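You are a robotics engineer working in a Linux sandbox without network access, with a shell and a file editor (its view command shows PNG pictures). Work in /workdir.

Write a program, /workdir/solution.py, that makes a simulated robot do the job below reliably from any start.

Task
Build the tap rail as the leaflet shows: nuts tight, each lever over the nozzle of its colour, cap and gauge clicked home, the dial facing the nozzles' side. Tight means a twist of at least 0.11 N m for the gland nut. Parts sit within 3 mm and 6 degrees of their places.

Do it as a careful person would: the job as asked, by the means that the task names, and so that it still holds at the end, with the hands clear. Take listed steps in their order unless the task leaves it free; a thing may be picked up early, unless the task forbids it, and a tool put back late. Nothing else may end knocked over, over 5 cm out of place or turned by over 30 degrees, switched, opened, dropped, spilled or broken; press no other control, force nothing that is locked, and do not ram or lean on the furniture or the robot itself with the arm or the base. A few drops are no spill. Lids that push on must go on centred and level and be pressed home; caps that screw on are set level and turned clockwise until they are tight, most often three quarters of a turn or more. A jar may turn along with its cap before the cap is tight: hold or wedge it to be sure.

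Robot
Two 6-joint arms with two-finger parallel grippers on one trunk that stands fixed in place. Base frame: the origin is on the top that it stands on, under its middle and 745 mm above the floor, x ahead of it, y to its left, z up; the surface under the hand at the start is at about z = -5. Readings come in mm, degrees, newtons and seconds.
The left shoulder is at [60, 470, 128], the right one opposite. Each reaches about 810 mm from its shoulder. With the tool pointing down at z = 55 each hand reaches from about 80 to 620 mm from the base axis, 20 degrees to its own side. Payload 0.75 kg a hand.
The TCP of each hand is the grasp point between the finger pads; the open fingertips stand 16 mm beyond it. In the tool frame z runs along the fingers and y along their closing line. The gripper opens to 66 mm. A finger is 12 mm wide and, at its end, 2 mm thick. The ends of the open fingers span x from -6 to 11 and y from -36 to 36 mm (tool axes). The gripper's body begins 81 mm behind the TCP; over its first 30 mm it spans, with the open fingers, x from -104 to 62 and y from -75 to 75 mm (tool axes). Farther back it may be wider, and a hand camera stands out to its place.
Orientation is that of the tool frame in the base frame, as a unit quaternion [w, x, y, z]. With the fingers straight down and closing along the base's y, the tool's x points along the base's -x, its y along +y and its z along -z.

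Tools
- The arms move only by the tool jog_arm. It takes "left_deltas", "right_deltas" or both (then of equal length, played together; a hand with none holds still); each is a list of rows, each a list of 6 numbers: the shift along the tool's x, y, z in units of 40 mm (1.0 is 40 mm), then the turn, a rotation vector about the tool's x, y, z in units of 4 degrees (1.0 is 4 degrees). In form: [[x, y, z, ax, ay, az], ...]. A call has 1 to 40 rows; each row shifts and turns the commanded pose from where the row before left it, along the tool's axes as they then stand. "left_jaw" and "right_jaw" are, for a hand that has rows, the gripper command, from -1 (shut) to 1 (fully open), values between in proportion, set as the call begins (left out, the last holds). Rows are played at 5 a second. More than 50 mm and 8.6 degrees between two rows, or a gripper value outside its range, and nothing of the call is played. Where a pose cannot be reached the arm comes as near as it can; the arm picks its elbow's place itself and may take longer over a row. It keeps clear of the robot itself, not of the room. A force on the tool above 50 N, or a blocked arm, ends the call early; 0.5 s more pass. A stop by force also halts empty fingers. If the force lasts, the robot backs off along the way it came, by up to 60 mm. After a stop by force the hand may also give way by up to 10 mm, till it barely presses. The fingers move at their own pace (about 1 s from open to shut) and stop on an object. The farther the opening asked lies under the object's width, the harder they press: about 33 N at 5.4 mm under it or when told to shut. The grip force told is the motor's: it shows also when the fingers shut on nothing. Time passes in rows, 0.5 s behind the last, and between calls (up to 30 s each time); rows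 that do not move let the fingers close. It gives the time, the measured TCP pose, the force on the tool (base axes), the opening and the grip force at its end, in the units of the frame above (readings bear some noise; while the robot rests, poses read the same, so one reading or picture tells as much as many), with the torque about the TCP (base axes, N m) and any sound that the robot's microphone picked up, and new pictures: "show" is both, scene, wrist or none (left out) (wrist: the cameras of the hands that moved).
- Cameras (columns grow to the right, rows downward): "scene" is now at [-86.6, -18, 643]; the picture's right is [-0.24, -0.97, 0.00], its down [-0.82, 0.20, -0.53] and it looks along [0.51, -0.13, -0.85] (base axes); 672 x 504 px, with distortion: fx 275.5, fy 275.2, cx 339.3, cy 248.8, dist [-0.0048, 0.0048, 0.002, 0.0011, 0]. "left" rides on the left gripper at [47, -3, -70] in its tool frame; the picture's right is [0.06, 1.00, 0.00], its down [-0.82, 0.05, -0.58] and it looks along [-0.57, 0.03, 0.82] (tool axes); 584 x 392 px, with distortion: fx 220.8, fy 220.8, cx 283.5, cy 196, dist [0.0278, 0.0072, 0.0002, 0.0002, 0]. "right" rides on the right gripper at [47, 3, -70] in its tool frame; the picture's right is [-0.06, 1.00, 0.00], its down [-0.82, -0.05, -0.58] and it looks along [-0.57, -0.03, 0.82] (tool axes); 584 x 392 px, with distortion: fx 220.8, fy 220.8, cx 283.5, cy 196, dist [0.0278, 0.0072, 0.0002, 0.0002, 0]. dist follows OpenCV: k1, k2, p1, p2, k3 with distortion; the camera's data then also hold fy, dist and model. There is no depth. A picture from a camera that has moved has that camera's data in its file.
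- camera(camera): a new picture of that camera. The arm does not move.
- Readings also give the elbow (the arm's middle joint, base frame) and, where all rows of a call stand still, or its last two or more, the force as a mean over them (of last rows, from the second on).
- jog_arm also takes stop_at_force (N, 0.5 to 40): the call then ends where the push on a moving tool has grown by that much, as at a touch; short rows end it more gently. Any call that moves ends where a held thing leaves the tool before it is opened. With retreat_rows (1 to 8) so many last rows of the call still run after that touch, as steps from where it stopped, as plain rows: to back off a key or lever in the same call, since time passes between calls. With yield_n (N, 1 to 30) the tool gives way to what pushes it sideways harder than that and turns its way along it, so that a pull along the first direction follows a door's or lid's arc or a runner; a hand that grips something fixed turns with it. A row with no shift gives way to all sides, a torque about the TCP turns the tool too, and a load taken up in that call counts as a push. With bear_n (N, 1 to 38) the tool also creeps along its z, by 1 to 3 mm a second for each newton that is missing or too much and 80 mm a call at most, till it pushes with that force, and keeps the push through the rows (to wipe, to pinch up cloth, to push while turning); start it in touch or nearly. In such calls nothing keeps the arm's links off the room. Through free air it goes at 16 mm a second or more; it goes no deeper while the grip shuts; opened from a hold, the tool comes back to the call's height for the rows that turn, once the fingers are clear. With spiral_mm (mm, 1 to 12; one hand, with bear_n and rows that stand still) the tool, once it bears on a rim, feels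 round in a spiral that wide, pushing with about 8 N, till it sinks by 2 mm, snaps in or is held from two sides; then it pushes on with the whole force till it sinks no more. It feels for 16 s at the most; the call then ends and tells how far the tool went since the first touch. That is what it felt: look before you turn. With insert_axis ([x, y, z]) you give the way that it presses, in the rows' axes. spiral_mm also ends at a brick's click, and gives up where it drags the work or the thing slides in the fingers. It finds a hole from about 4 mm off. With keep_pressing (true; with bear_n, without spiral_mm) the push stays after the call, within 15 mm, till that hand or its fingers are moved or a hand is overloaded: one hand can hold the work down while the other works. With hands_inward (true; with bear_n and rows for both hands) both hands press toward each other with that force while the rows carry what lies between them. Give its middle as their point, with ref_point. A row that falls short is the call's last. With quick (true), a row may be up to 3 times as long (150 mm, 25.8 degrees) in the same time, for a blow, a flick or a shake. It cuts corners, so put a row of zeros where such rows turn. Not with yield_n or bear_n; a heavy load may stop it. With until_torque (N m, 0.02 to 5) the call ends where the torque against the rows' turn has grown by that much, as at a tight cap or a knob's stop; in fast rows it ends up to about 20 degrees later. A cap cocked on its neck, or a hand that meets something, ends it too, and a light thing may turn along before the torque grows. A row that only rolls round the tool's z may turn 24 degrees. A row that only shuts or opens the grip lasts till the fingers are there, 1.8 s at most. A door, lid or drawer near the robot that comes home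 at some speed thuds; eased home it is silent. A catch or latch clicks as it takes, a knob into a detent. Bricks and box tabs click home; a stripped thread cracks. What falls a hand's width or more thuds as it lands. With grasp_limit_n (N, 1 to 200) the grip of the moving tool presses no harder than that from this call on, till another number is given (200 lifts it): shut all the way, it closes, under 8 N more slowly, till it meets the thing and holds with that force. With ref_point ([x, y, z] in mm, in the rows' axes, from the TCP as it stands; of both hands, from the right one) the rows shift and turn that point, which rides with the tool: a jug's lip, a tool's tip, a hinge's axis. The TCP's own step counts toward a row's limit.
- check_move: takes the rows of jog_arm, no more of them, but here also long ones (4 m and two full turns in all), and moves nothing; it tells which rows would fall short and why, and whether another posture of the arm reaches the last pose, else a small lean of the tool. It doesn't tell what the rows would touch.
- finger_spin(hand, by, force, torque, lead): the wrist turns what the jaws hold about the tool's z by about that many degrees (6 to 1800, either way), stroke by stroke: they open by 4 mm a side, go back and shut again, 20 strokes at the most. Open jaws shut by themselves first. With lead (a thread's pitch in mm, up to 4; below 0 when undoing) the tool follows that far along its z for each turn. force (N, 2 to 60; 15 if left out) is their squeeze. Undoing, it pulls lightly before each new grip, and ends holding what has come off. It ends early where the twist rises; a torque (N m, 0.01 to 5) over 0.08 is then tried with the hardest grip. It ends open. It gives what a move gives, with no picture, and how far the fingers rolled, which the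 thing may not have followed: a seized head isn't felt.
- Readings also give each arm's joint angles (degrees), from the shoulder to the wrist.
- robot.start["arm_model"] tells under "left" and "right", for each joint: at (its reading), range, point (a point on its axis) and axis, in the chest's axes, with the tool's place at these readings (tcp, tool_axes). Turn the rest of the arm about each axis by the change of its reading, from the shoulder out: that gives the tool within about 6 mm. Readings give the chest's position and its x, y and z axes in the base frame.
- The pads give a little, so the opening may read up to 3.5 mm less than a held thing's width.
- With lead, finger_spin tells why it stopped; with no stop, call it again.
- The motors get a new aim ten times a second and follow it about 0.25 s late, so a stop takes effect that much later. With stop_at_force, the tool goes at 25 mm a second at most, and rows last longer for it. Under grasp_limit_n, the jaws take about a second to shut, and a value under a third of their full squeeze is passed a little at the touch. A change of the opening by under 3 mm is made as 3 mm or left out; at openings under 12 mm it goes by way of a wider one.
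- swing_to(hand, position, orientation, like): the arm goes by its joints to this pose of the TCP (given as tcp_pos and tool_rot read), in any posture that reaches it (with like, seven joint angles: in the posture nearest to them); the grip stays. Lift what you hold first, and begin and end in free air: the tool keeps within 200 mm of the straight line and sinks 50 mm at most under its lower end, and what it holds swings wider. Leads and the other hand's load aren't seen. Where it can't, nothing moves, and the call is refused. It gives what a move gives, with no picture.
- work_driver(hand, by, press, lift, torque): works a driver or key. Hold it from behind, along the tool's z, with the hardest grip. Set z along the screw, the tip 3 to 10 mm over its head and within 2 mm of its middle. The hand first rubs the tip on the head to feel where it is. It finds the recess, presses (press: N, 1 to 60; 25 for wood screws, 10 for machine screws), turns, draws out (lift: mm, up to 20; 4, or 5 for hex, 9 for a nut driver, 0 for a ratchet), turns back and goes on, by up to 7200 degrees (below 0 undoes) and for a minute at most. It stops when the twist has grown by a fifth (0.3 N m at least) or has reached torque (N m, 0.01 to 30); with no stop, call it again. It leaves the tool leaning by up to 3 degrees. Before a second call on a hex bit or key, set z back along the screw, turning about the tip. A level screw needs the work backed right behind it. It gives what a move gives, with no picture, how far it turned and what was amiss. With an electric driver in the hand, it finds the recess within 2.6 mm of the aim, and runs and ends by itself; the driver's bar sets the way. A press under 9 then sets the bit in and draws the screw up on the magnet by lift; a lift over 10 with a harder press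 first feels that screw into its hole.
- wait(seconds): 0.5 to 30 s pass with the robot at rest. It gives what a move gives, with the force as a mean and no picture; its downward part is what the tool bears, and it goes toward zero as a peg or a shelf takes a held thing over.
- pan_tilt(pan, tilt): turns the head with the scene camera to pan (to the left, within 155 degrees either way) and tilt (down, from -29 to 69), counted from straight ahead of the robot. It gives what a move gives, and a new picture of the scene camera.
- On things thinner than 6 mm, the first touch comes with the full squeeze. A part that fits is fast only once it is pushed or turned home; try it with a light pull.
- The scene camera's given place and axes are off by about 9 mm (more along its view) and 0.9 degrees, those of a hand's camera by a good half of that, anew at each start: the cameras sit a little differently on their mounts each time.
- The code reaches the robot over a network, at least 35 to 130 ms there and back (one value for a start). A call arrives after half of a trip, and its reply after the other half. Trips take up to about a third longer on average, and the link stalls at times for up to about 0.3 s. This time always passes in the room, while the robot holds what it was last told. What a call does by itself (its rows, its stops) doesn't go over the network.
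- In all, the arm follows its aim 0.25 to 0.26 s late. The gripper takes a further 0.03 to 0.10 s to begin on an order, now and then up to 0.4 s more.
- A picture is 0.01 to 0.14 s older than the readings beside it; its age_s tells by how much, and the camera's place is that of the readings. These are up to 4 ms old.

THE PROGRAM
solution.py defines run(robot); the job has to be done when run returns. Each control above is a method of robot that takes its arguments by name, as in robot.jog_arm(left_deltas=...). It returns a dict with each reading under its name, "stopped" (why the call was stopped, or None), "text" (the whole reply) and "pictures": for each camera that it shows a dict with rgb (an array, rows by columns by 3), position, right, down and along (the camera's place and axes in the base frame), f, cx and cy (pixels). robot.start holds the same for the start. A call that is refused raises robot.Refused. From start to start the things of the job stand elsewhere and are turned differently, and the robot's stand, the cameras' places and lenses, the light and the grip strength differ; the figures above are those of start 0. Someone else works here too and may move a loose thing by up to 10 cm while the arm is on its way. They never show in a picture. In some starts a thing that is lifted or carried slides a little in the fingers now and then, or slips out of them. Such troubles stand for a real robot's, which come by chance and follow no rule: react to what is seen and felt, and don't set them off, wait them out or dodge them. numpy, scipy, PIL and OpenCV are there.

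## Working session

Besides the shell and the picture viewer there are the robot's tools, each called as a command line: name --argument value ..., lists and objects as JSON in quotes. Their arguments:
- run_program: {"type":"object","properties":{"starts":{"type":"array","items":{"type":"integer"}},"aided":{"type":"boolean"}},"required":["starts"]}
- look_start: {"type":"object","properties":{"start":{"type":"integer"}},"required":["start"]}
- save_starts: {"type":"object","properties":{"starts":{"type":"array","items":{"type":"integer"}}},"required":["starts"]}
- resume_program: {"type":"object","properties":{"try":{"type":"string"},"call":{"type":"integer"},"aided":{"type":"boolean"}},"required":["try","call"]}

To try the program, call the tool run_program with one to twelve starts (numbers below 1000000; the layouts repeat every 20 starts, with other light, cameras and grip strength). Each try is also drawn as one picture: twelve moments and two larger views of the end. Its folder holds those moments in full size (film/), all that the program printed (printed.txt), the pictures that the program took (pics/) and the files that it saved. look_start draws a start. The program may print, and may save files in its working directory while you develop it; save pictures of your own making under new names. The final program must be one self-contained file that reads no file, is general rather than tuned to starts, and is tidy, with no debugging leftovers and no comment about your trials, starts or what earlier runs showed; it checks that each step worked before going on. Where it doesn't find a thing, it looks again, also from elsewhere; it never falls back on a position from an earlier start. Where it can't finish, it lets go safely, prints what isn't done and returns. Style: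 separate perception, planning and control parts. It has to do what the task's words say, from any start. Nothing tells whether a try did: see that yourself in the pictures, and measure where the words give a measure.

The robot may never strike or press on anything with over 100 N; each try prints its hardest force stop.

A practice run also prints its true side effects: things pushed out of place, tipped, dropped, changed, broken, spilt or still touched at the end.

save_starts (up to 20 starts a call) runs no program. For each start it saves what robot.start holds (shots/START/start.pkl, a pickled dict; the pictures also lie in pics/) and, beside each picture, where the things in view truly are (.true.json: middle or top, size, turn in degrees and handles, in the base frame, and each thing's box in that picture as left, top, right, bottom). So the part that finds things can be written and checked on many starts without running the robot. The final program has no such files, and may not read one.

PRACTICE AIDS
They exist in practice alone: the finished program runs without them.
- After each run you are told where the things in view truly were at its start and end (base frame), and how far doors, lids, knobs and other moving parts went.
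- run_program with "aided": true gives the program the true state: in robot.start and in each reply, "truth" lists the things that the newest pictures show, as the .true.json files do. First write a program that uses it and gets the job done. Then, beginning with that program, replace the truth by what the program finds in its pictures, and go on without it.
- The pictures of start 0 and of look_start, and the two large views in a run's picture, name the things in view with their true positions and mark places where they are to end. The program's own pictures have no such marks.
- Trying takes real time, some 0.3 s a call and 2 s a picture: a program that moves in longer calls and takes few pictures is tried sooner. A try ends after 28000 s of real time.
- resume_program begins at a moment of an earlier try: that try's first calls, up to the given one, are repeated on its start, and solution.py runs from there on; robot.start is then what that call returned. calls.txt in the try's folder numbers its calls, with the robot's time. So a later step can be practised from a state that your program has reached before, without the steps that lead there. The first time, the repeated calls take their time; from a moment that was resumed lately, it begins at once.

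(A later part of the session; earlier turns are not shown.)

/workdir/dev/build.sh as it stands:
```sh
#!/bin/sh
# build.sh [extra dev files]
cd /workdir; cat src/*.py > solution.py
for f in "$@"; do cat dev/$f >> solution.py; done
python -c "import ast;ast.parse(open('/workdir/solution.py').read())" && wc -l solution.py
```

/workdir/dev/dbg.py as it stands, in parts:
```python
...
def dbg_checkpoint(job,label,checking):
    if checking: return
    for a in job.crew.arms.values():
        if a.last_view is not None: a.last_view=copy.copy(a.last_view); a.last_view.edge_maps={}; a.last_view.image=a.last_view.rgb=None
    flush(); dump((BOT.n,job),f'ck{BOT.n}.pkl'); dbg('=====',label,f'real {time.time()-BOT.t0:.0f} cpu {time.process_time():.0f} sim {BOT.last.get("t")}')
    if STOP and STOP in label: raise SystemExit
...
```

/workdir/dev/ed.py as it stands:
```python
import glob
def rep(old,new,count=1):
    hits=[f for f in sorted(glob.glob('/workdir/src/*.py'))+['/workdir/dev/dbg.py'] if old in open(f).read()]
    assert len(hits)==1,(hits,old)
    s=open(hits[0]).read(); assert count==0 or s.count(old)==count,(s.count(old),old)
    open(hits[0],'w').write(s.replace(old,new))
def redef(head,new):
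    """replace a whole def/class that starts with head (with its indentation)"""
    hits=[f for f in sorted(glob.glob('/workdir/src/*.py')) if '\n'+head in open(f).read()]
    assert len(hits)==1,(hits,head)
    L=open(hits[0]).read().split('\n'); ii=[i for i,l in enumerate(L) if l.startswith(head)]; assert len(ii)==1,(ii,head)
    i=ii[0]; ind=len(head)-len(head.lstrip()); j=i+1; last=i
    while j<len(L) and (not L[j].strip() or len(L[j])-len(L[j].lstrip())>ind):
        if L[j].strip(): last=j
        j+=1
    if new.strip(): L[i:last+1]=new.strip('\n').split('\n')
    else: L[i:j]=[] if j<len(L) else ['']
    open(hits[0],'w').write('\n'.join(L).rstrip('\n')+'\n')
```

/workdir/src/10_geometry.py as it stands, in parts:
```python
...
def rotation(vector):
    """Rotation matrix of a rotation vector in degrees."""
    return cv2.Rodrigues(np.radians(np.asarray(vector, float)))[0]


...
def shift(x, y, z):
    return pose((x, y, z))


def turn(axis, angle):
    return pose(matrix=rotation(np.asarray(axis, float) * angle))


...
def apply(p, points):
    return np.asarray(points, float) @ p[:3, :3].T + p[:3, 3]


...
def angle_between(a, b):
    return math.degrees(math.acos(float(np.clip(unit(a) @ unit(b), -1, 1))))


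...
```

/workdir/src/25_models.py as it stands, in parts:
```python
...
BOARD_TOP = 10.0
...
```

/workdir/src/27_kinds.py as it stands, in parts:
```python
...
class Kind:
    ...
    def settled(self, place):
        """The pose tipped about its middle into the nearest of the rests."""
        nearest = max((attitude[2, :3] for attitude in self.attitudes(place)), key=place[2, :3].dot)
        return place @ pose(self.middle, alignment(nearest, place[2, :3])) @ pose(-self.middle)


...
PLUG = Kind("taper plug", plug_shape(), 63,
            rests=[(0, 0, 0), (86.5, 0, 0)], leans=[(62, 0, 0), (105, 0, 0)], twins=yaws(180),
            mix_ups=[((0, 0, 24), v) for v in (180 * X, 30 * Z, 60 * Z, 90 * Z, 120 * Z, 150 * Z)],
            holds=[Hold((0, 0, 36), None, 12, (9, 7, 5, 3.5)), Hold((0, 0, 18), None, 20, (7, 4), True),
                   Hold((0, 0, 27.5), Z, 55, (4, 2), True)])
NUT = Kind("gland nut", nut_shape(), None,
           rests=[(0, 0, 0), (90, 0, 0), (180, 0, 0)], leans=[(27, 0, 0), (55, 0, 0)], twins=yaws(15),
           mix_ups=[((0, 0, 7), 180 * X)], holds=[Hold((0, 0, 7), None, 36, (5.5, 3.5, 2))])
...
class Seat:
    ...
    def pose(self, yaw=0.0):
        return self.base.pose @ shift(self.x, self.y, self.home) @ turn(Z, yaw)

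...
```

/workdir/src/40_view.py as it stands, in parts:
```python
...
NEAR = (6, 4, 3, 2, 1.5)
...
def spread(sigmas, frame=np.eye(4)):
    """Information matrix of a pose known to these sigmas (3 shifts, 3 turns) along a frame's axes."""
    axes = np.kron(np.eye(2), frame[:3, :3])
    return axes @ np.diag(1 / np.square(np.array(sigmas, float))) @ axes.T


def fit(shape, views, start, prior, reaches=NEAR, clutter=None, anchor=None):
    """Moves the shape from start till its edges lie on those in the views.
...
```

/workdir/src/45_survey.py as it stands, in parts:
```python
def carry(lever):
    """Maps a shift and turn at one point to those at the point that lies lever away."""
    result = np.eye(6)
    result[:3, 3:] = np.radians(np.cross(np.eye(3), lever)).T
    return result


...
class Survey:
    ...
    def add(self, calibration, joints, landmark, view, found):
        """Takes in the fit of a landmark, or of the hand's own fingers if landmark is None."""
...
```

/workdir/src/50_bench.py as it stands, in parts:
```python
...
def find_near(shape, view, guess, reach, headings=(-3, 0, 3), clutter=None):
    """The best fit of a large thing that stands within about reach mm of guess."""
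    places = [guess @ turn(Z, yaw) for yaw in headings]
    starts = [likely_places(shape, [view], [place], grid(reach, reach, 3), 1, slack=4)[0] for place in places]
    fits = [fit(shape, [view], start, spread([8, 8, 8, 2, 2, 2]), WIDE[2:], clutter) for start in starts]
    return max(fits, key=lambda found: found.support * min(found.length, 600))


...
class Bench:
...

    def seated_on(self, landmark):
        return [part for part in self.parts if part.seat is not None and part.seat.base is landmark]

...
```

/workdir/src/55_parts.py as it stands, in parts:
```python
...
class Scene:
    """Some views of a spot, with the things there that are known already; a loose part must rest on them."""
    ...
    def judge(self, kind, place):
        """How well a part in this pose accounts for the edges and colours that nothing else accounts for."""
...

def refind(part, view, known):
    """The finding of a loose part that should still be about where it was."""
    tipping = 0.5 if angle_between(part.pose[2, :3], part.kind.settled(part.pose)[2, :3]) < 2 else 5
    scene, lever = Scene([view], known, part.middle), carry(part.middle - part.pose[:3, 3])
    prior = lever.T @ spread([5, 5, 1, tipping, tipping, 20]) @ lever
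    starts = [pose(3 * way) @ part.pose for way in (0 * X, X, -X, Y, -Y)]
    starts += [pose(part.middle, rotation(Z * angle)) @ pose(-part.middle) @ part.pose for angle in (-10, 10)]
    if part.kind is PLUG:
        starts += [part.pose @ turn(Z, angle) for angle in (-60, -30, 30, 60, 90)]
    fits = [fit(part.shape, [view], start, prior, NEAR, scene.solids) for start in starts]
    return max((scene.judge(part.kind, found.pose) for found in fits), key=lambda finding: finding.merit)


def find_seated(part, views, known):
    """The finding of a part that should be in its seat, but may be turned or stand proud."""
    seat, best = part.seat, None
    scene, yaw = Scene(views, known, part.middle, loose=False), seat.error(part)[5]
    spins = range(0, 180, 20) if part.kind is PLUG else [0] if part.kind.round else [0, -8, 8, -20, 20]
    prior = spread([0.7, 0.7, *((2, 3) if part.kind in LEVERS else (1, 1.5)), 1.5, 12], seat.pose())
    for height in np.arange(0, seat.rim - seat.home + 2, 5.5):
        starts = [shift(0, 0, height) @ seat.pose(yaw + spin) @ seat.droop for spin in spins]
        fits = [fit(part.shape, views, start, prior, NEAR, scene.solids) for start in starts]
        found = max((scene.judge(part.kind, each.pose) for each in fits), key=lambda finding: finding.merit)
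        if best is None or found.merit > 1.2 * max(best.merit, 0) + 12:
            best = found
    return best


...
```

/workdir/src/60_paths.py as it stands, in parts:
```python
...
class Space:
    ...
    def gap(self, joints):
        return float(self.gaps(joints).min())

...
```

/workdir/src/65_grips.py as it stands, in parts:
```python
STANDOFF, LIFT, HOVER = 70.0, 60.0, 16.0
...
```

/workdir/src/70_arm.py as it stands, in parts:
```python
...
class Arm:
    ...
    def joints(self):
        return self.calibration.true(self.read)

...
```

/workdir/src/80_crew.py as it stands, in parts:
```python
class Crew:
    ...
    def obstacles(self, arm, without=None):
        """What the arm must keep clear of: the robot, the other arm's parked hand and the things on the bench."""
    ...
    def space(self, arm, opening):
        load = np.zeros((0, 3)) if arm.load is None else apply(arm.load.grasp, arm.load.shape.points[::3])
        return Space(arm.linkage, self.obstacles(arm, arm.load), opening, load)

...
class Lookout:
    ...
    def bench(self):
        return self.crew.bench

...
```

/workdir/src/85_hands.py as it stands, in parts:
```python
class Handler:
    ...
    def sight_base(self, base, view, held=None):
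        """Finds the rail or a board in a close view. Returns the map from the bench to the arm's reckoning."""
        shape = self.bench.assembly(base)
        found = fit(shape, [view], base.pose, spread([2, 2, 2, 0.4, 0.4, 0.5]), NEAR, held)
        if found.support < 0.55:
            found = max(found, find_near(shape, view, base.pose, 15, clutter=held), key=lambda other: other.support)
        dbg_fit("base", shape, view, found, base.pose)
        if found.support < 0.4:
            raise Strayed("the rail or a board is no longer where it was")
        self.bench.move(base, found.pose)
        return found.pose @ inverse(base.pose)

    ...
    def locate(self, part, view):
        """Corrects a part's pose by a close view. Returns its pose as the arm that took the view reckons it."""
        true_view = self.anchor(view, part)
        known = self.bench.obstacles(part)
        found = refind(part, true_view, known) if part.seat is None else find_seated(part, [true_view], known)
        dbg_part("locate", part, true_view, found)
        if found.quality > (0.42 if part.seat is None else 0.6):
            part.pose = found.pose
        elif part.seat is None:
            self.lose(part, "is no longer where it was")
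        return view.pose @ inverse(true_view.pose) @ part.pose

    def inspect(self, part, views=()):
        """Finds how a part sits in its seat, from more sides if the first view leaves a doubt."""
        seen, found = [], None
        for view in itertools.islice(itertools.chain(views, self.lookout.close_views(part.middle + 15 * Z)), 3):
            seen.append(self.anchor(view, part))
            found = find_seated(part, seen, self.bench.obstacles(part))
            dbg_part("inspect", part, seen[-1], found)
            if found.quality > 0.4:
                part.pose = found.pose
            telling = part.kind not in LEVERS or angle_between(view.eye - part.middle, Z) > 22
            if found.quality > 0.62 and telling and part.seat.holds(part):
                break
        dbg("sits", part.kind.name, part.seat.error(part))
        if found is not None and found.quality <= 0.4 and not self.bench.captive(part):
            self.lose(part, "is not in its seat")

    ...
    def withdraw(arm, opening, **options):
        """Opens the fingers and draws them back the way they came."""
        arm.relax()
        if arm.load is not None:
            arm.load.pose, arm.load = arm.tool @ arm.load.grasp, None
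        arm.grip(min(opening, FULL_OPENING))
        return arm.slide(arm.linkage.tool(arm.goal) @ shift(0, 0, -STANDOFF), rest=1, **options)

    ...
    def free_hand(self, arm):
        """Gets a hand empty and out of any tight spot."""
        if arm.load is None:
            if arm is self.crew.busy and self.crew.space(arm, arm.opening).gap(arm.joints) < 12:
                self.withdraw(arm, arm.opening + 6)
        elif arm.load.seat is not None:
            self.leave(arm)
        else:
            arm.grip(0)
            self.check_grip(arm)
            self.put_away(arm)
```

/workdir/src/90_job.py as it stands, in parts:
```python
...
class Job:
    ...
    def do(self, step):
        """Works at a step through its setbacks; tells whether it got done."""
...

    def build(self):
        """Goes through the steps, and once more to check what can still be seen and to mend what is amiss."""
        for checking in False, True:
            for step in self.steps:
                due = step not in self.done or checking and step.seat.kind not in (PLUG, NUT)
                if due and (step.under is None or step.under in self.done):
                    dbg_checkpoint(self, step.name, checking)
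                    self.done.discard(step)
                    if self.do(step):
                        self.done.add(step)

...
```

```bash
cd /workdir/dev && cat > e8.py <<'E'
from ed import *
redef("def refind(",'''
def refind(part, view, bench):
    """The finding of a loose part that should still be about where it was."""
    place, middle = bench.grounded(part), part.middle
    tipping = 0.5 if angle_between(place[2, :3], part.kind.settled(place)[2, :3]) < 2 else 5
    scene, lever = Scene([view], bench.obstacles(part), middle), carry(middle - part.pose[:3, 3])
    shifted = [pose(3 * way) @ place for way in (0 * X, X, -X, Y, -Y)]
    turned = [pose(middle, rotation(Z * angle)) @ pose(-middle) @ place for angle in (0, -10, 10)]
    if part.kind is PLUG:
        turned += [place @ turn(Z, angle) for angle in (-60, -30, 30, 60, 90)]
    best = None
    for starts, turning in (shifted, 2), (turned, 20):
        prior = lever.T @ spread([5, 5, 1, tipping, tipping, turning]) @ lever
        fits = [fit(part.shape, [view], start, prior, NEAR, scene.solids) for start in starts]
        found = max((scene.judge(part.kind, each.pose) for each in fits), key=lambda finding: finding.merit)
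        if best is None or found.merit > best.merit + 0.04 * abs(best.merit) + 4:
            best = found
    return best
''')
rep("""        known = self.bench.obstacles(part)
        found = refind(part, true_view, known) if part.seat is None else find_seated(part, [true_view], known)
""","""        found = find_seated(part, [true_view], self.bench) if part.seat else refind(part, true_view, self.bench)
""")
rep("found = find_seated(part, seen, self.bench.obstacles(part))","found = find_seated(part, seen, self.bench)")
rep("def find_seated(part, views, known):","def find_seated(part, views, bench):")
rep("scene, yaw = Scene(views, known, part.middle, loose=False)","scene, yaw = Scene(views, bench.obstacles(part), part.middle, loose=False)")
rep("""    def seated_on(self, landmark):""","""    def grounded(self, part):
        \"\"\"A loose part's pose, let down or raised onto the table or a board if it is nearly there.\"\"\"
        lowest = apply(part.pose, part.shape.points)[:, 2].min() - self.table
        rise = min(-lowest, BOARD_TOP - lowest, key=abs)
        return shift(0, 0, rise * (abs(rise) < 4)) @ part.pose

    def seated_on(self, landmark):""")
rep("""            found = max(found, find_near(shape, view, base.pose, 15, clutter=held), key=lambda other: other.support)
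""","""            other = find_near(shape, view, base.pose, 15, clutter=held)
            if other.support > max(found.support + 0.1, 0.55):
                found = other
""")
rep("""            if arm is self.crew.busy and self.crew.space(arm, arm.opening).gap(arm.joints) < 12:
                self.withdraw(arm, arm.opening + 6)
""","""            space, back = self.crew.space(arm, arm.opening), arm.linkage.joints(arm.tool @ shift(0, 0, -STANDOFF))
            if arm is self.crew.busy and space.gap(arm.joints) < min(12, space.gap(back) - 2):
                self.withdraw(arm, arm.opening + 6)
""")
redef("    def build(",'''
    def attempt(self, step):
        self.done.discard(step)
        if (step.under is None or step.under in self.done) and self.do(step):
            self.done.add(step)

    def build(self):
        """Goes through the leaflet's stages, then checks what can still be seen and mends what is amiss."""
        for _, stage in itertools.groupby(self.steps, key=lambda step: step.seat.kind.shape):
            for step in 2 * list(stage):
                if step not in self.done:
                    dbg_checkpoint(self, step.name, False)
                    self.attempt(step)
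        for step in self.steps:
            if step not in self.done or step.seat.kind not in (PLUG, NUT):
                self.attempt(step)
''')
E
PYTHONPATH=. python3 e8.py; python names.py; cd ..; sh dev/build.sh dbg.py; awk '$1>=205 && $1<=212' runs/030_start46/log.txt | cut -c1-200; cat layouts.txt | cut -c1-220
```

```text
unused globals {'os'}
2678 solution.py
206 reached err [-0.3 0.5 0.8 0.1 -0.1 -0.2] F [1.6 0.4 3.1] T -0.08 w 52.00 roll -67
208 in hand gland nut q 0.78 204 [-0.3 0.0 -0.2 1.3 -1.4 2.4] yaw175 tilt29 T[0.7 -0.1 -0.9] yaw-121 tilt29
209 in hand gland nut q 0.48 75 [0.0 -0.0 0.2 0.1 0.0 0.0] yaw87 tilt0 T[2.2 -0.4 2.3] yaw154 tilt0
209 base s 0.42 579 [1.0 2.0 -1.1 0.0 0.1 -0.1]
210 in hand gland nut q 0.48 78 [0.1 -0.0 -0.1 0.1 0.3 -0.1] yaw87 tilt0 T[2.4 -0.7 1.6] yaw154 tilt1
210 base s 0.39 577 [0.3 -0.2 -0.9 -0.1 -0.3 -0.1]
210 nut of the blue tap, tight: the rail or a board is no longer where it was
210 SETBACK sight_base < take_aim < insert < set_in < bring < advance < do
212 landmark ((0.75 [0.1 -1.0 0.5 -0.4 -0.2 -0.1]) (0.75 [0.1 -1.0 0.5 -0.4 -0.2 -0.1]))
--- 0 [340.7, 88.2, 213.3] [353.7, -220.9, 244.3] [-13.8, 58.1]
   blanking cap   [198, 294, 15] [22, 22, 20] 74 0 [5, 25] 
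   blue tap lever [303, -324, 12] [20, 56, 14] -6 0 [5, 19] 
   gland nut      [357, 129, 12] [36, 36, 14] 130 0 [5, 19] 
   gland nut      [246, 317, 12] [36, 36, 14] -12 0 [5, 19] 
   gland nut      [265, 168, 12] [36, 36, 14] -83 0 [5, 19] 
   pressure gauge [282, -255, 16] [50, 22, 76] 65 90 [5, 27] 
   red tap lever  [239, -352, 12] [20, 56, 14] 134 0 [5, 19] 
   tap rail       [255, -63, 22] [290, 79, 54] 158 0 [-5, 49] 
   tap rail leafl [528, -64, 127] [420, 193, 265] -87 0 [-5, 260] 
   tap rail parts [260, 221, 8] [200, 220, 26] -89 0 [-5, 21] 
   tap rail parts [274, -347, 7] [200, 220, 25] -75 0 [-5, 20] 
   taper plug     [369, 226, 32] [20, 20, 55] 14 0 [5, 60] 
   taper plug     [187, 124, 32] [20, 20, 55] -41 0 [5, 60] 
   taper plug     [358, 332, 22] [20, 20, 55] -125 0 [-5, 50] 
   yellow tap lev [336, -438, 11] [20, 56, 14] 45 20 [-6, 27] 
--- 1 [338.0, 100.6, 246.1] [362.6, -205.2, 218.7] [-5.7, 60.1]
   blanking cap   [153, 225, 10] [22, 22, 20] 27 0 [0, 20] 
   blue tap lever [393, -270, 17] [20, 56, 14] -59 0 [10, 24] 
   gland nut      [272, 319, 14] [36, 36, 14] 13 28 [-2, 30] 
   gland nut      [390, 318, 17] [36, 36, 14] 46 0 [10, 24] 
   gland nut      [248, 117, 17] [36, 36, 14] 10 0 [10, 24] 
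   pressure gauge [326, -438, 21] [50, 22, 76] 129 90 [10, 32] 
   red tap lever  [466, -436, 17] [20, 56, 14] -90 0 [10, 24] 
   tap rail       [272, -47, 27] [290, 79, 54] -19 0 [0, 54] 
   tap rail leafl [585, -80, 132] [420, 193, 265] -86 0 [0, 265] 
   tap rail parts [363, -351, 12] [200, 220, 25] -90 0 [0, 25] 
   tap rail parts [311, 215, 13] [200, 220, 26] -87 0 [0, 26] 
   taper plug     [352, 256, 37] [20, 20, 55] 84 0 [10, 65] 
   taper plug     [409, 171, 37] [20, 20, 55] -136 0 [10, 65] 
   taper plug     [366, 177, 37] [20, 20, 55] -51 0 [10, 65] 
   yellow tap lev [221, -253, 9] [20, 56, 14] -97 90 [-4, 21] 
--- 2 [328.9, 339.3, 305.0] [288.2, -14.9, 210.4] [6.8, 57.7]
   blanking cap   [240, 387, 13] [22, 22, 20] 75 0 [3, 23] 
   blue tap lever [349, -214, 7] [20, 56, 14] 99 15 [-8, 21] 
   gland nut      [328, 458, 6] [36, 36, 14] 176 23 [-8, 20] 
   gland nut      [258, 465, 7] [36, 36, 14] 155 26 [-10, 23] 
   gland nut      [285, 313, 10] [36, 36, 14] -32 0 [3, 17] 
   pressure gauge [271, -179, 14] [50, 22, 76] 150 90 [3, 25] 
   red tap lever  [260, -111, 10] [20, 56, 14] -86 0 [3, 17] 
   tap rail       [259, 62, 20] [290, 79, 54] -159 0 [-7, 47] 
   tap rail leafl [528, 38, 125] [420, 193, 265] -97 0 [-7, 258] 
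   tap rail parts [228, -204, 5] [200, 220, 25] -97 0 [-7, 18] 
   tap rail parts [299, 351, 6] [200, 220, 26] -97 0 [-7, 19] 
   taper plug     [288, 366, 30] [20, 20, 55] 28 0 [3, 58] 
   taper plug     [404, 308, 30] [20, 20, 55] 142 0 [3, 58] 
   taper plug     [208, 298, 30] [20, 20, 55] -5 0 [3, 58] 
   yellow tap lev [306, -293, 10] [20, 56, 14] -116 0 [3, 17] 
--- 3 [367.8, 307.1, 218.9] [350.5, -42.9, 217.1] [4.5, 50.9]
   blanking cap   [163, 356, 10] [22, 22, 20] 94 90 [-4, 23] 
   blue tap lever [429, -258, 16] [20, 56, 14] 163 0 [9, 23] 
   gland nut      [331, 387, 16] [36, 36, 14] -33 0 [9, 23] 
   gland nut      [228, 416, 16] [36, 36, 14] 121 0 [9, 23] 
   gland nut      [239, 252, 16] [36, 36, 14] -109 0 [9, 23] 
   pressure gauge [235, -130, 15] [50, 22, 76] 163 83 [-6, 37] 
   red tap lever  [483, -246, 16] [20, 56, 14] -157 0 [9, 23] 
   tap rail       [343, 81, 26] [290, 79, 54] -40 0 [-1, 53] 
   tap rail leafl [607, 69, 132] [420, 193, 265] -80 0 [-1, 264] 
   tap rail parts [294, 356, 12] [200, 220, 26] -82 0 [-1, 25] 
   tap rail parts [373, -199, 12] [200, 220, 25] -82 0 [-1, 24] 
   taper plug     [322, 501, 9] [20, 20, 55] 25 87 [-5, 23] 
   taper plug     [359, 323, 37] [20, 20, 55] -61 0 [9, 64] 
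   taper plug     [414, 368, 27] [20, 20, 55] 164 0 [-1, 54] 
   yellow tap lev [487, -141, 13] [20, 56, 14] -125 16 [-1, 27] 
--- 4 [318.1, 271.8, 294.5] [286.3, -34.4, 209.8] [6.2, 60.1]
   blanking cap   [227, 417, 12] [22, 22, 20] 135 0 [2, 22] 
   blue tap lever [307, -168, 9] [20, 56, 14] -60 0 [2, 16] 
   gland nut      [299, 425, 6] [36, 36, 14] -37 28 [-11, 24] 
   gland nut      [406, 230, 5] [36, 36, 14] 23 23 [-11, 21] 
   gland nut      [237, 270, 9] [36, 36, 14] 126 0 [2, 16] 
   pressure gauge [321, -336, 13] [50, 22, 76] -155 90 [2, 24] 
   red tap lever  [204, -349, 1] [20, 56, 14] -19 90 [-11, 14] 
   tap rail       [286, 79, 19] [290, 79, 54] 32 0 [-8, 46] 
   tap rail leafl [534, 5, 125] [420, 193, 265] -97 0 [-8, 257] 
   tap rail parts [236, -232, 4] [200, 220, 25] -102 0 [-8, 17] 
   tap rail parts [297, 318, 5] [200, 220, 26] -97 0 [-8, 18] 
   taper plug     [363, 402, 29] [20, 20, 55] -54 0 [2, 57] 
   taper plug     [322, 313, 29] [20, 20, 55] -120 0 [2, 57] 
   taper plug     [144, 305, 2] [20, 20, 55] -93 87 [-14, 17] 
   yellow tap lev [189, -204, 9] [20, 56, 14] 70 0 [2, 16] 
--- 5 [323.7, 265.0, 282.2] [352.6, -27.7, 211.6] [8.2, 55.3]
   blanking cap   [283, 392, 17] [22, 22, 20] 102 0 [7, 27] 
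   blue tap lever [332, -306, 14] [20, 56, 14] -139 0 [7, 21] 
   gland nut      [514, 394, 11] [36, 36, 14] -136 29 [-7, 30] 
   gland nut      [361, 423, 14] [36, 36, 14] 98 0 [7, 21] 
   gland nut      [379, 232, 4] [36, 36, 14] -141 0 [-3, 11] 
   pressure gauge [218, -303, 16] [50, 22, 76] 31 100 [-6, 37] 
   red tap lever  [372, -136, 14] [20, 56, 14] -32 0 [7, 21] 
   tap rail       [306, 104, 24] [290, 79, 54] 13 0 [-3, 51] 
   tap rail leafl [575, 8, 129] [420, 193, 265] -103 0 [-3, 262] 
   tap rail parts [248, -198, 9] [200, 220, 25] -102 0 [-3, 22] 
   tap rail parts [387, 364, 10] [200, 220, 26] -104 0 [-3, 23] 
   taper plug     [450, 373, 34] [20, 20, 55] 78 0 [7, 62] 
   taper plug     [432, 324, 34] [20, 20, 55] 170 0 [7, 62] 
   taper plug     [465, 268, 34] [20, 20, 55] 164 0 [7, 62] 
   yellow tap lev [234, -207, 14] [20, 56, 14] -44 0 [7, 21] 
--- 6 [330.0, 123.0, 210.1] [329.7, -124.2, 210.0] [-5.5, 59.9]
   blanking cap   [264, 332, 12] [22, 22, 20] 164 0 [1, 22] 
   blue tap lever [264, -294, 8] [20, 56, 14] -170 0 [1, 15] 
   gland nut      [345, 364, 6] [36, 36, 14] -120 30 [-12, 24] 
   gland nut      [418, 149, 7] [36, 36, 14] -129 31 [-12, 25] 
   gland nut      [354, 130, -2] [36, 36, 14] -64 0 [-9, 5] 
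   pressure gauge [338, -220, 12] [50, 22, 76] -57 90 [1, 23] 
   red tap lever  [403, -392, 8] [20, 56, 14] -129 0 [1, 15] 
   tap rail       [282, -24, 18] [290, 79, 54] -33 0 [-9, 45] 
   tap rail leafl [600, 9, 124] [420, 193, 265] -89 0 [-9, 257] 
   tap rail parts [353, 258, 4] [200, 220, 26] -93 0 [-9, 17] 
   tap rail parts [319, -301, 4] [200, 220, 25] -93 0 [-9, 16] 
   taper plug     [489, 217, 12] [20, 20, 55] -65 58 [-14, 39] 
   taper plug     [296, 257, 29] [20, 20, 55] 141 0 [1, 56] 
   taper plug     [244, 168, 29] [20, 20, 55] 62 0 [1, 56] 
   yellow tap lev [253, -396, 8] [20, 56, 14] -109 0 [1, 15] 
--- 7 [335.8, 105.2, 214.3] [335.1, -109.6, 214.2] [-5.3, 54.3]
   blanking cap   [238, 319, 16] [22, 22, 20] -93 0 [6, 26] 
   blue tap lever [406, -272, 13] [20, 56, 14] -66 0 [6, 20] 
   gland nut      [291, 295, 13] [36, 36, 14] -13 0 [6, 20] 
   gland nut      [213, 212, 9] [36, 36, 14] -104 24 [-6, 25] 
   gland nut      [303, 167, 13] [36, 36, 14] -33 0 [6, 20] 
   pressure gauge [235, -279, 17] [50, 22, 76] 2 90 [6, 28] 
   red tap lever  [365, -416, 13] [20, 56, 14] 156 0 [6, 20] 
   tap rail       [329, -65, 23] [290, 79, 54] -97 0 [-4, 50] 
   tap rail leafl [578, -55, 128] [420, 193, 265] -85 0 [-4, 261] 
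   tap rail parts [331, 220, 9] [200, 220, 26] -91 0 [-4, 22] 
   tap rail parts [319, -340, 8] [200, 220, 25] -91 0 [-4, 21] 
   taper plug     [413, 177, 33] [20, 20, 55] -180 0 [6, 61] 
   taper plug     [473, 226, 5] [20, 20, 55] -106 87 [-10, 21] 
   taper plug     [400, 218, 33] [20, 20, 55] -54 0 [6, 61] 
   yellow tap lev [437, -411, 10] [20, 56, 14] 40 19 [-5, 25] 
--- 8 [341.0, 241.4, 268.7] [341.7, -83.6, 217.4] [11.2, 54.9]
   blanking cap   [196, 374, 10] [22, 22, 20] 59 0 [-1, 20] 
   blue tap lever [440, -296, 16] [20, 56, 14] 2 0 [9, 23] 
   gland nut      [342, 437, 13] [36, 36, 14] -69 23 [-2, 28] 
   gland nut      [314, 377, 16] [36, 36, 14] 102 0 [9, 23] 
   gland nut      [346, 234, 16] [36, 36, 14] 26 0 [9, 23] 
   pressure gauge [479, -190, 20] [50, 22, 76] -128 90 [9, 31] 
   red tap lever  [420, -122, 15] [20, 56, 14] -159 17 [-1, 30] 
   tap rail       [308, 48, 26] [290, 79, 54] 173 0 [-1, 53] 
   tap rail leafl [630, 31, 132] [420, 193, 265] -85 0 [-1, 265] 
   tap rail parts [380, -232, 12] [200, 220, 25] -85 0 [-1, 24] 
   tap rail parts [334, 326, 12] [200, 220, 26] -85 0 [-1, 25] 
   taper plug     [439, 381, 37] [20, 20, 55] -130 0 [9, 64] 
   taper plug     [489, 305, 9] [20, 20, 55] -72 87 [-5, 23] 
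   taper plug     [282, 322, 37] [20, 20, 55] -168 0 [9, 64] 
   yellow tap lev [316, -226, 16] [20, 56, 14] 160 0 [9, 23] 
--- 9 [353.3, 222.0, 231.6] [338.2, -100.4, 232.3] [14.2, 55.1]
   blanking cap   [162, 354, 0] [22, 22, 20] -131 0 [-10, 10] 
   blue tap lever [348, -242, 7] [20, 56, 14] -131 0 [0, 14] 
   gland nut      [244, 257, 7] [36, 36, 14] -89 0 [0, 14] 
   gland nut      [284, 330, 7] [36, 36, 14] -167 0 [0, 14] 
   gland nut      [325, 176, -3] [36, 36, 14] -81 0 [-10, 4] 
   pressure gauge [415, -156, 11] [50, 22, 76] 75 90 [0, 22] 
   red tap lever  [405, -332, 5] [20, 56, 14] 23 17 [-10, 20] 
   tap rail       [284, 15, 17] [290, 79, 54] -31 0 [-10, 44] 
   tap rail leafl [615, -5, 123] [420, 193, 265] -82 0 [-10, 255] 
   tap rail parts [310, 319, 3] [200, 220, 26] -83 0 [-10, 16] 
   tap rail parts [370, -226, 3] [200, 220, 25] -86 0 [-10, 15] 
   taper plug     [307, 465, 0] [20, 20, 55] -176 87 [-14, 14] 
   taper plug     [331, 350, 28] [20, 20, 55] -83 0 [0, 55] 
   taper plug     [285, 386, 28] [20, 20, 55] -143 0 [0, 55] 
   yellow tap lev [483, -252, 7] [20, 56, 14] 40 0 [0, 14] 
--- 10 [373.3, 185.9, 214.8] [320.7, -146.9, 266.2] [-3.2, 56.1]
   blanking cap   [123, 289, 15] [22, 22, 20] -109 0 [5, 26] 
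   blue tap lever [406, -274, 12] [20, 56, 14] -74 0 [5, 19] 
   gland nut      [189, 346, 10] [36, 36, 14] -74 27 [-6, 25] 
   gland nut      [117, 207, 9] [36, 36, 14] -165 24 [-6, 23] 
   gland nut      [265, 207, 12] [36, 36, 14] 180 0 [5, 19] 
   pressure gauge [278, -417, 16] [50, 22, 76] -148 90 [5, 27] 
   red tap lever  [220, -227, 12] [20, 56, 14] -21 0 [5, 19] 
   tap rail       [240, -13, 22] [290, 79, 54] -145 0 [-5, 49] 
   tap rail leafl [523, 46, 128] [420, 193, 265] -86 0 [-5, 260] 
   tap rail parts [231, 245, 8] [200, 220, 26] -82 0 [-5, 21] 
   tap rail parts [305, -306, 8] [200, 220, 25] -81 0 [-5, 20] 
   taper plug     [323, 316, 33] [20, 20, 55] 158 0 [5, 60] 
   taper plug     [375, 123, 5] [20, 20, 55] -170 86 [-7, 17] 
   taper plug     [209, 239, 33] [20, 20, 55] 87 0 [5, 60] 
   yellow tap lev [409, -388, 12] [20, 56, 14] -56 0 [5, 19] 
--- 11 [310.1, 169.3, 267.0] [316.3, -155.5, 275.7] [-3.8, 60.6]
   blanking cap   [259, 370, 20] [22, 22, 20] -21 0 [10, 30] 
   blue tap lever [331, -361, 17] [20, 56, 14] -113 0 [10, 24] 
   gland nut      [366, 154, 17] [36, 36, 14] 127 0 [10, 24] 
   gland nut      [309, 263, 17] [36, 36, 14] 46 0 [10, 24] 
   gland nut      [285, 198, 17] [36, 36, 14] -135 0 [10, 24] 
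   pressure gauge [259, -373, 21] [50, 22, 76] -26 90 [10, 32] 
   red tap lever  [136, -205, 13] [20, 56, 14] -166 22 [-2, 28] 
   tap rail       [271, -27, 27] [290, 79, 54] 129 0 [0, 54] 
   tap rail leafl [536, -132, 132] [420, 193, 265] -98 0 [0, 265] 
   tap rail parts [330, 262, 13] [200, 220, 26] -101 0 [0, 26] 
   tap rail parts [238, -295, 12] [200, 220, 25] -104 0 [0, 25] 
   taper plug     [359, 335, 37] [20, 20, 55] 12 0 [10, 65] 
   taper plug     [391, 282, 37] [20, 20, 55] -111 0 [10, 65] 
   taper plug     [295, 341, 37] [20, 20, 55] 161 0 [10, 65] 
   yellow tap lev [326, -252, 17] [20, 56, 14] -55 0 [10, 24] 
--- 12 [336.3, 104.2, 216.0] [323.1, -141.7, 263.9] [-20.1, 60.2]
   blanking cap   [156, 189, 8] [22, 22, 20] 92 0 [-3, 18] 
   blue tap lever [394, -292, 12] [20, 56, 14] 91 16 [-3, 27] 
   gland nut      [323, 226, 14] [36, 36, 14] -16 0 [7, 21] 
   gland nut      [208, 166, 14] [36, 36, 14] -48 0 [7, 21] 
   gland nut      [274, 115, 14] [36, 36, 14] 29 0 [7, 21] 
   pressure gauge [226, -390, 18] [50, 22, 76] -46 90 [7, 29] 
   red tap lever  [322, -290, 14] [20, 56, 14] -175 0 [7, 21] 
   tap rail       [291, -72, 24] [290, 79, 54] 40 0 [-3, 51] 
   tap rail leafl [553, -77, 130] [420, 193, 265] -91 0 [-3, 263] 
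   tap rail parts [291, 180, 10] [200, 220, 26] -89 0 [-3, 23] 
   tap rail parts [289, -393, 10] [200, 220, 25] -81 0 [-3, 22] 
   taper plug     [396, 91, 35] [20, 20, 55] 89 0 [7, 62] 
   taper plug     [241, 226, 35] [20, 20, 55] -96 0 [7, 62] 
   taper plug     [397, 147, 35] [20, 20, 55] 173 0 [7, 62] 
   yellow tap lev [253, -314, 14] [20, 56, 14] -15 0 [7, 21] 
--- 13 [327.4, 129.9, 212.4] [328.5, -128.4, 260.2] [1.2, 64.1]
   blanking cap   [90, 252, 3] [22, 22, 20] 43 0 [-7, 13] 
   blue tap lever [397, -344, 10] [20, 56, 14] -130 0 [3, 17] 
   gland nut      [194, 302, 10] [36, 36, 14] 179 0 [3, 17] 
   gland nut      [363, 197, 7] [36, 36, 14] 103 25 [-7, 21] 
   gland nut      [189, 140, 10] [36, 36, 14] -104 0 [3, 17] 
   pressure gauge [464, -320, 14] [50, 22, 76] -137 90 [3, 25] 
   red tap lever  [448, -221, 10] [20, 56, 14] -97 0 [3, 17] 
   tap rail       [250, -24, 20] [290, 79, 54] -121 0 [-7, 47] 
   tap rail leafl [556, 23, 125] [420, 193, 265] -74 0 [-7, 258] 
   tap rail parts [230, 246, 6] [200, 220, 26] -77 0 [-7, 19] 
   tap rail parts [367, -283, 5] [200, 220, 25] -81 0 [-7, 18] 
   taper plug     [237, 397, 2] [20, 20, 55] -168 87 [-13, 18] 
   taper plug     [311, 304, 30] [20, 20, 55] 154 0 [3, 58] 
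   taper plug     [216, 238, 30] [20, 20, 55] -15 0 [3, 58] 
   yellow tap lev [351, -216, 10] [20, 56, 14] -142 0 [3, 17] 
--- 14 [375.0, 182.3, 214.6] [329.4, -124.5, 251.9] [-6.4, 67.1]
   blanking cap   [163, 346, 15] [22, 22, 20] -39 0 [5, 26] 
   blue tap lever [397, -320, 12] [20, 56, 14] 77 0 [5, 19] 
   gland nut      [215, 327, 12] [36, 36, 14] -169 0 [5, 19] 
   gland nut      [170, 220, 12] [36, 36, 14] -118 0 [5, 19] 
   gland nut      [277, 222, 12] [36, 36, 14] -94 0 [5, 19] 
   pressure gauge [311, -364, 16] [50, 22, 76] 75 90 [5, 27] 
   red tap lever  [332, -238, 12] [20, 56, 14] -98 0 [5, 19] 
   tap rail       [219, -37, 22] [290, 79, 54] -150 0 [-5, 49] 
   tap rail leafl [530, 48, 128] [420, 193, 265] -81 0 [-5, 260] 
   tap rail parts [247, 258, 8] [200, 220, 26] -82 0 [-5, 21] 
   tap rail parts [321, -297, 8] [200, 220, 25] -82 0 [-5, 20] 
   taper plug     [287, 315, 33] [20, 20, 55] 52 0 [5, 60] 
   taper plug     [225, 251, 33] [20, 20, 55] 24 0 [5, 60] 
   taper plug     [400, 145, 5] [20, 20, 55] -155 87 [-9, 19] 
   yellow tap lev [251, -184, 4] [20, 56, 14] -175 90 [-8, 17] 
--- 15 [299.1, 189.2, 302.1] [282.2, -57.7, 241.6] [5.4, 59.4]
   blanking cap   [99, 265, 2] [22, 22, 20] 88 0 [-9, 12] 
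   blue tap lever [264, -269, 8] [20, 56, 14] -26 0 [1, 15] 
   gland nut      [204, 336, 8] [36, 36, 14] -33 0 [1, 15] 
   gland nut      [325, 246, 8] [36, 36, 14] -77 0 [1, 15] 
   gland nut      [273, 186, 8] [36, 36, 14] 102 0 [1, 15] 
   pressure gauge [401, -209, 12] [50, 22, 76] -6 90 [1, 23] 
   red tap lever  [478, -243, 8] [20, 56, 14] -82 0 [1, 15] 
   tap rail       [322, -55, 18] [290, 79, 54] 3 0 [-9, 45] 
   tap rail leafl [575, 37, 124] [420, 193, 265] -76 0 [-9, 257] 
   tap rail parts [260, 263, 4] [200, 220, 26] -76 0 [-9, 17] 
   tap rail parts [376, -296, 4] [200, 220, 25] -86 0 [-9, 16] 
   taper plug     [383, 151, 1] [20, 20, 55] 0 87 [-14, 17] 
   taper plug     [271, 344, 29] [20, 20, 55] 35 0 [1, 56] 
   taper plug     [365, 287, 29] [20, 20, 55] -58 0 [1, 56] 
   yellow tap lev [408, -365, 8] [20, 56, 14] -166 0 [1, 15] 
--- 16 [366.1, 200.1, 216.4] [276.7, -83.7, 266.3] [5.2, 51.1]
   blanking cap   [203, 306, 17] [22, 22, 20] -90 0 [7, 27] 
   blue tap lever [395, -318, 12] [20, 56, 14] -38 19 [-3, 26] 
   gland nut      [276, 360, 14] [36, 36, 14] 11 0 [7, 21] 
   gland nut      [215, 413, 11] [36, 36, 14] -30 27 [-6, 29] 
   gland nut      [252, 238, 14] [36, 36, 14] 135 0 [7, 21] 
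   pressure gauge [297, -370, 14] [50, 22, 76] -107 85 [-7, 34] 
   red tap lever  [221, -352, 14] [20, 56, 14] -1 0 [7, 21] 
   tap rail       [270, 36, 24] [290, 79, 54] 81 0 [-3, 51] 
   tap rail leafl [535, 77, 130] [420, 193, 265] -92 0 [-3, 262] 
   tap rail parts [273, 307, 10] [200, 220, 26] -90 0 [-3, 23] 
   tap rail parts [276, -253, 10] [200, 220, 25] -90 0 [-3, 22] 
   taper plug     [296, 416, 25] [20, 20, 55] 88 0 [-3, 52] 
   taper plug     [378, 274, 35] [20, 20, 55] -10 0 [7, 62] 
   taper plug     [370, 392, 35] [20, 20, 55] -139 0 [7, 62] 
   yellow tap lev [284, -220, 14] [20, 56, 14] 156 0 [7, 21] 
--- 17 [362.6, 205.7, 210.1] [340.4, -92.1, 209.6] [-4.8, 62.0]
   blanking cap   [104, 256, 1] [22, 22, 20] -75 0 [-9, 11] 
   blue tap lever [302, -222, 8] [20, 56, 14] -15 0 [1, 15] 
   gland nut      [201, 339, 8] [36, 36, 14] 52 0 [1, 15] 
   gland nut      [167, 160, 8] [36, 36, 14] -111 0 [1, 15] 
   gland nut      [281, 197, 8] [36, 36, 14] 75 0 [1, 15] 
   pressure gauge [322, -358, 12] [50, 22, 76] -101 90 [1, 23] 
   red tap lever  [398, -254, 8] [20, 56, 14] 142 0 [1, 15] 
   tap rail       [260, 7, 18] [290, 79, 54] 163 0 [-9, 45] 
   tap rail leafl [532, 2, 123] [420, 193, 265] -86 0 [-9, 256] 
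   tap rail parts [249, 254, 4] [200, 220, 26] -88 0 [-9, 17] 
   tap rail parts [296, -309, 3] [200, 220, 25] -84 0 [-9, 16] 
   taper plug     [352, 344, 28] [20, 20, 55] -23 0 [1, 56] 
   taper plug     [249, 271, 28] [20, 20, 55] 145 0 [1, 56] 
   taper plug     [409, 223, 0] [20, 20, 55] 79 87 [-13, 14] 
   yellow tap lev [266, -303, 8] [20, 56, 14] 99 0 [1, 15] 
--- 18 [393.7, 287.2, 217.1] [340.6, -90.1, 216.1] [9.5, 68.0]
   blanking cap   [217, 330, 18] [22, 22, 20] 161 0 [7, 28] 
   blue tap lever [245, -204, 14] [20, 56, 14] -157 0 [7, 21] 
   gland nut      [190, 283, 11] [36, 36, 14] 87 25 [-3, 26] 
   gland nut      [428, 302, 12] [36, 36, 14] 78 30 [-3, 28] 
   gland nut      [279, 175, 12] [36, 36, 14] 87 28 [-3, 27] 
   pressure gauge [293, -340, 18] [50, 22, 76] -117 90 [7, 29] 
   red tap lever  [169, -345, 14] [20, 56, 14] -110 0 [7, 21] 
   tap rail       [203, -6, 24] [290, 79, 54] -131 0 [-3, 51] 
   tap rail leafl [525, 20, 130] [420, 193, 265] -96 0 [-3, 263] 
   tap rail parts [308, 278, 10] [200, 220, 26] -98 0 [-3, 23] 
   tap rail parts [229, -276, 10] [200, 220, 25] -98 0 [-3, 22] 
   taper plug     [292, 287, 35] [20, 20, 55] 11 0 [7, 62] 
   taper plug     [330, 332, 35] [20, 20, 55] 52 0 [7, 62] 
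   taper plug     [368, 240, 35] [20, 20, 55] 73 0 [7, 62] 
   yellow tap lev [168, -189, 14] [20, 56, 14] 115 0 [7, 21] 
--- 19 [295.4, 194.6, 290.3] [282.9, -56.9, 243.7] [-4.1, 63.3]
   blanking cap   [180, 299, 3] [22, 22, 20] 124 0 [-7, 13] 
   blue tap lever [398, -191, 10] [20, 56, 14] -107 0 [3, 17] 
   gland nut      [438, 212, 7] [36, 36, 14] -178 26 [-9, 23] 
   gland nut      [308, 303, 10] [36, 36, 14] 13 0 [3, 17] 
   gland nut      [280, 204, 10] [36, 36, 14] 136 0 [3, 17] 
   pressure gauge [451, -319, 14] [50, 22, 76] 105 90 [3, 25] 
   red tap lever  [311, -289, 10] [20, 56, 14] 94 0 [3, 17] 
   tap rail       [307, 2, 20] [290, 79, 54] 6 0 [-7, 47] 
   tap rail leafl [623, -50, 125] [420, 193, 265] -78 0 [-7, 258] 
   tap rail parts [315, 287, 6] [200, 220, 26] -83 0 [-7, 19] 
   tap rail parts [394, -288, 5] [200, 220, 25] -82 0 [-7, 18] 
   taper plug     [399, 388, 30] [20, 20, 55] -173 0 [3, 58] 
   taper plug     [469, 328, 3] [20, 20, 55] -73 86 [-10, 16] 
   taper plug     [413, 325, 30] [20, 20, 55] -166 0 [3, 58] 
   yellow tap lev [337, -364, 10] [20, 56, 14] 20 0 [3, 17] 
```

```bash
cd /workdir/dev && PYTHONPATH=. python3 - <<'E'
from ed import *
rep("        if found.support < 0.4:\n            raise Strayed","        if found.support < (0.4 if held is None else 0.33):\n            raise Strayed")
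E
cd ..; sh dev/build.sh dbg.py
```

```text
2678 solution.py
```

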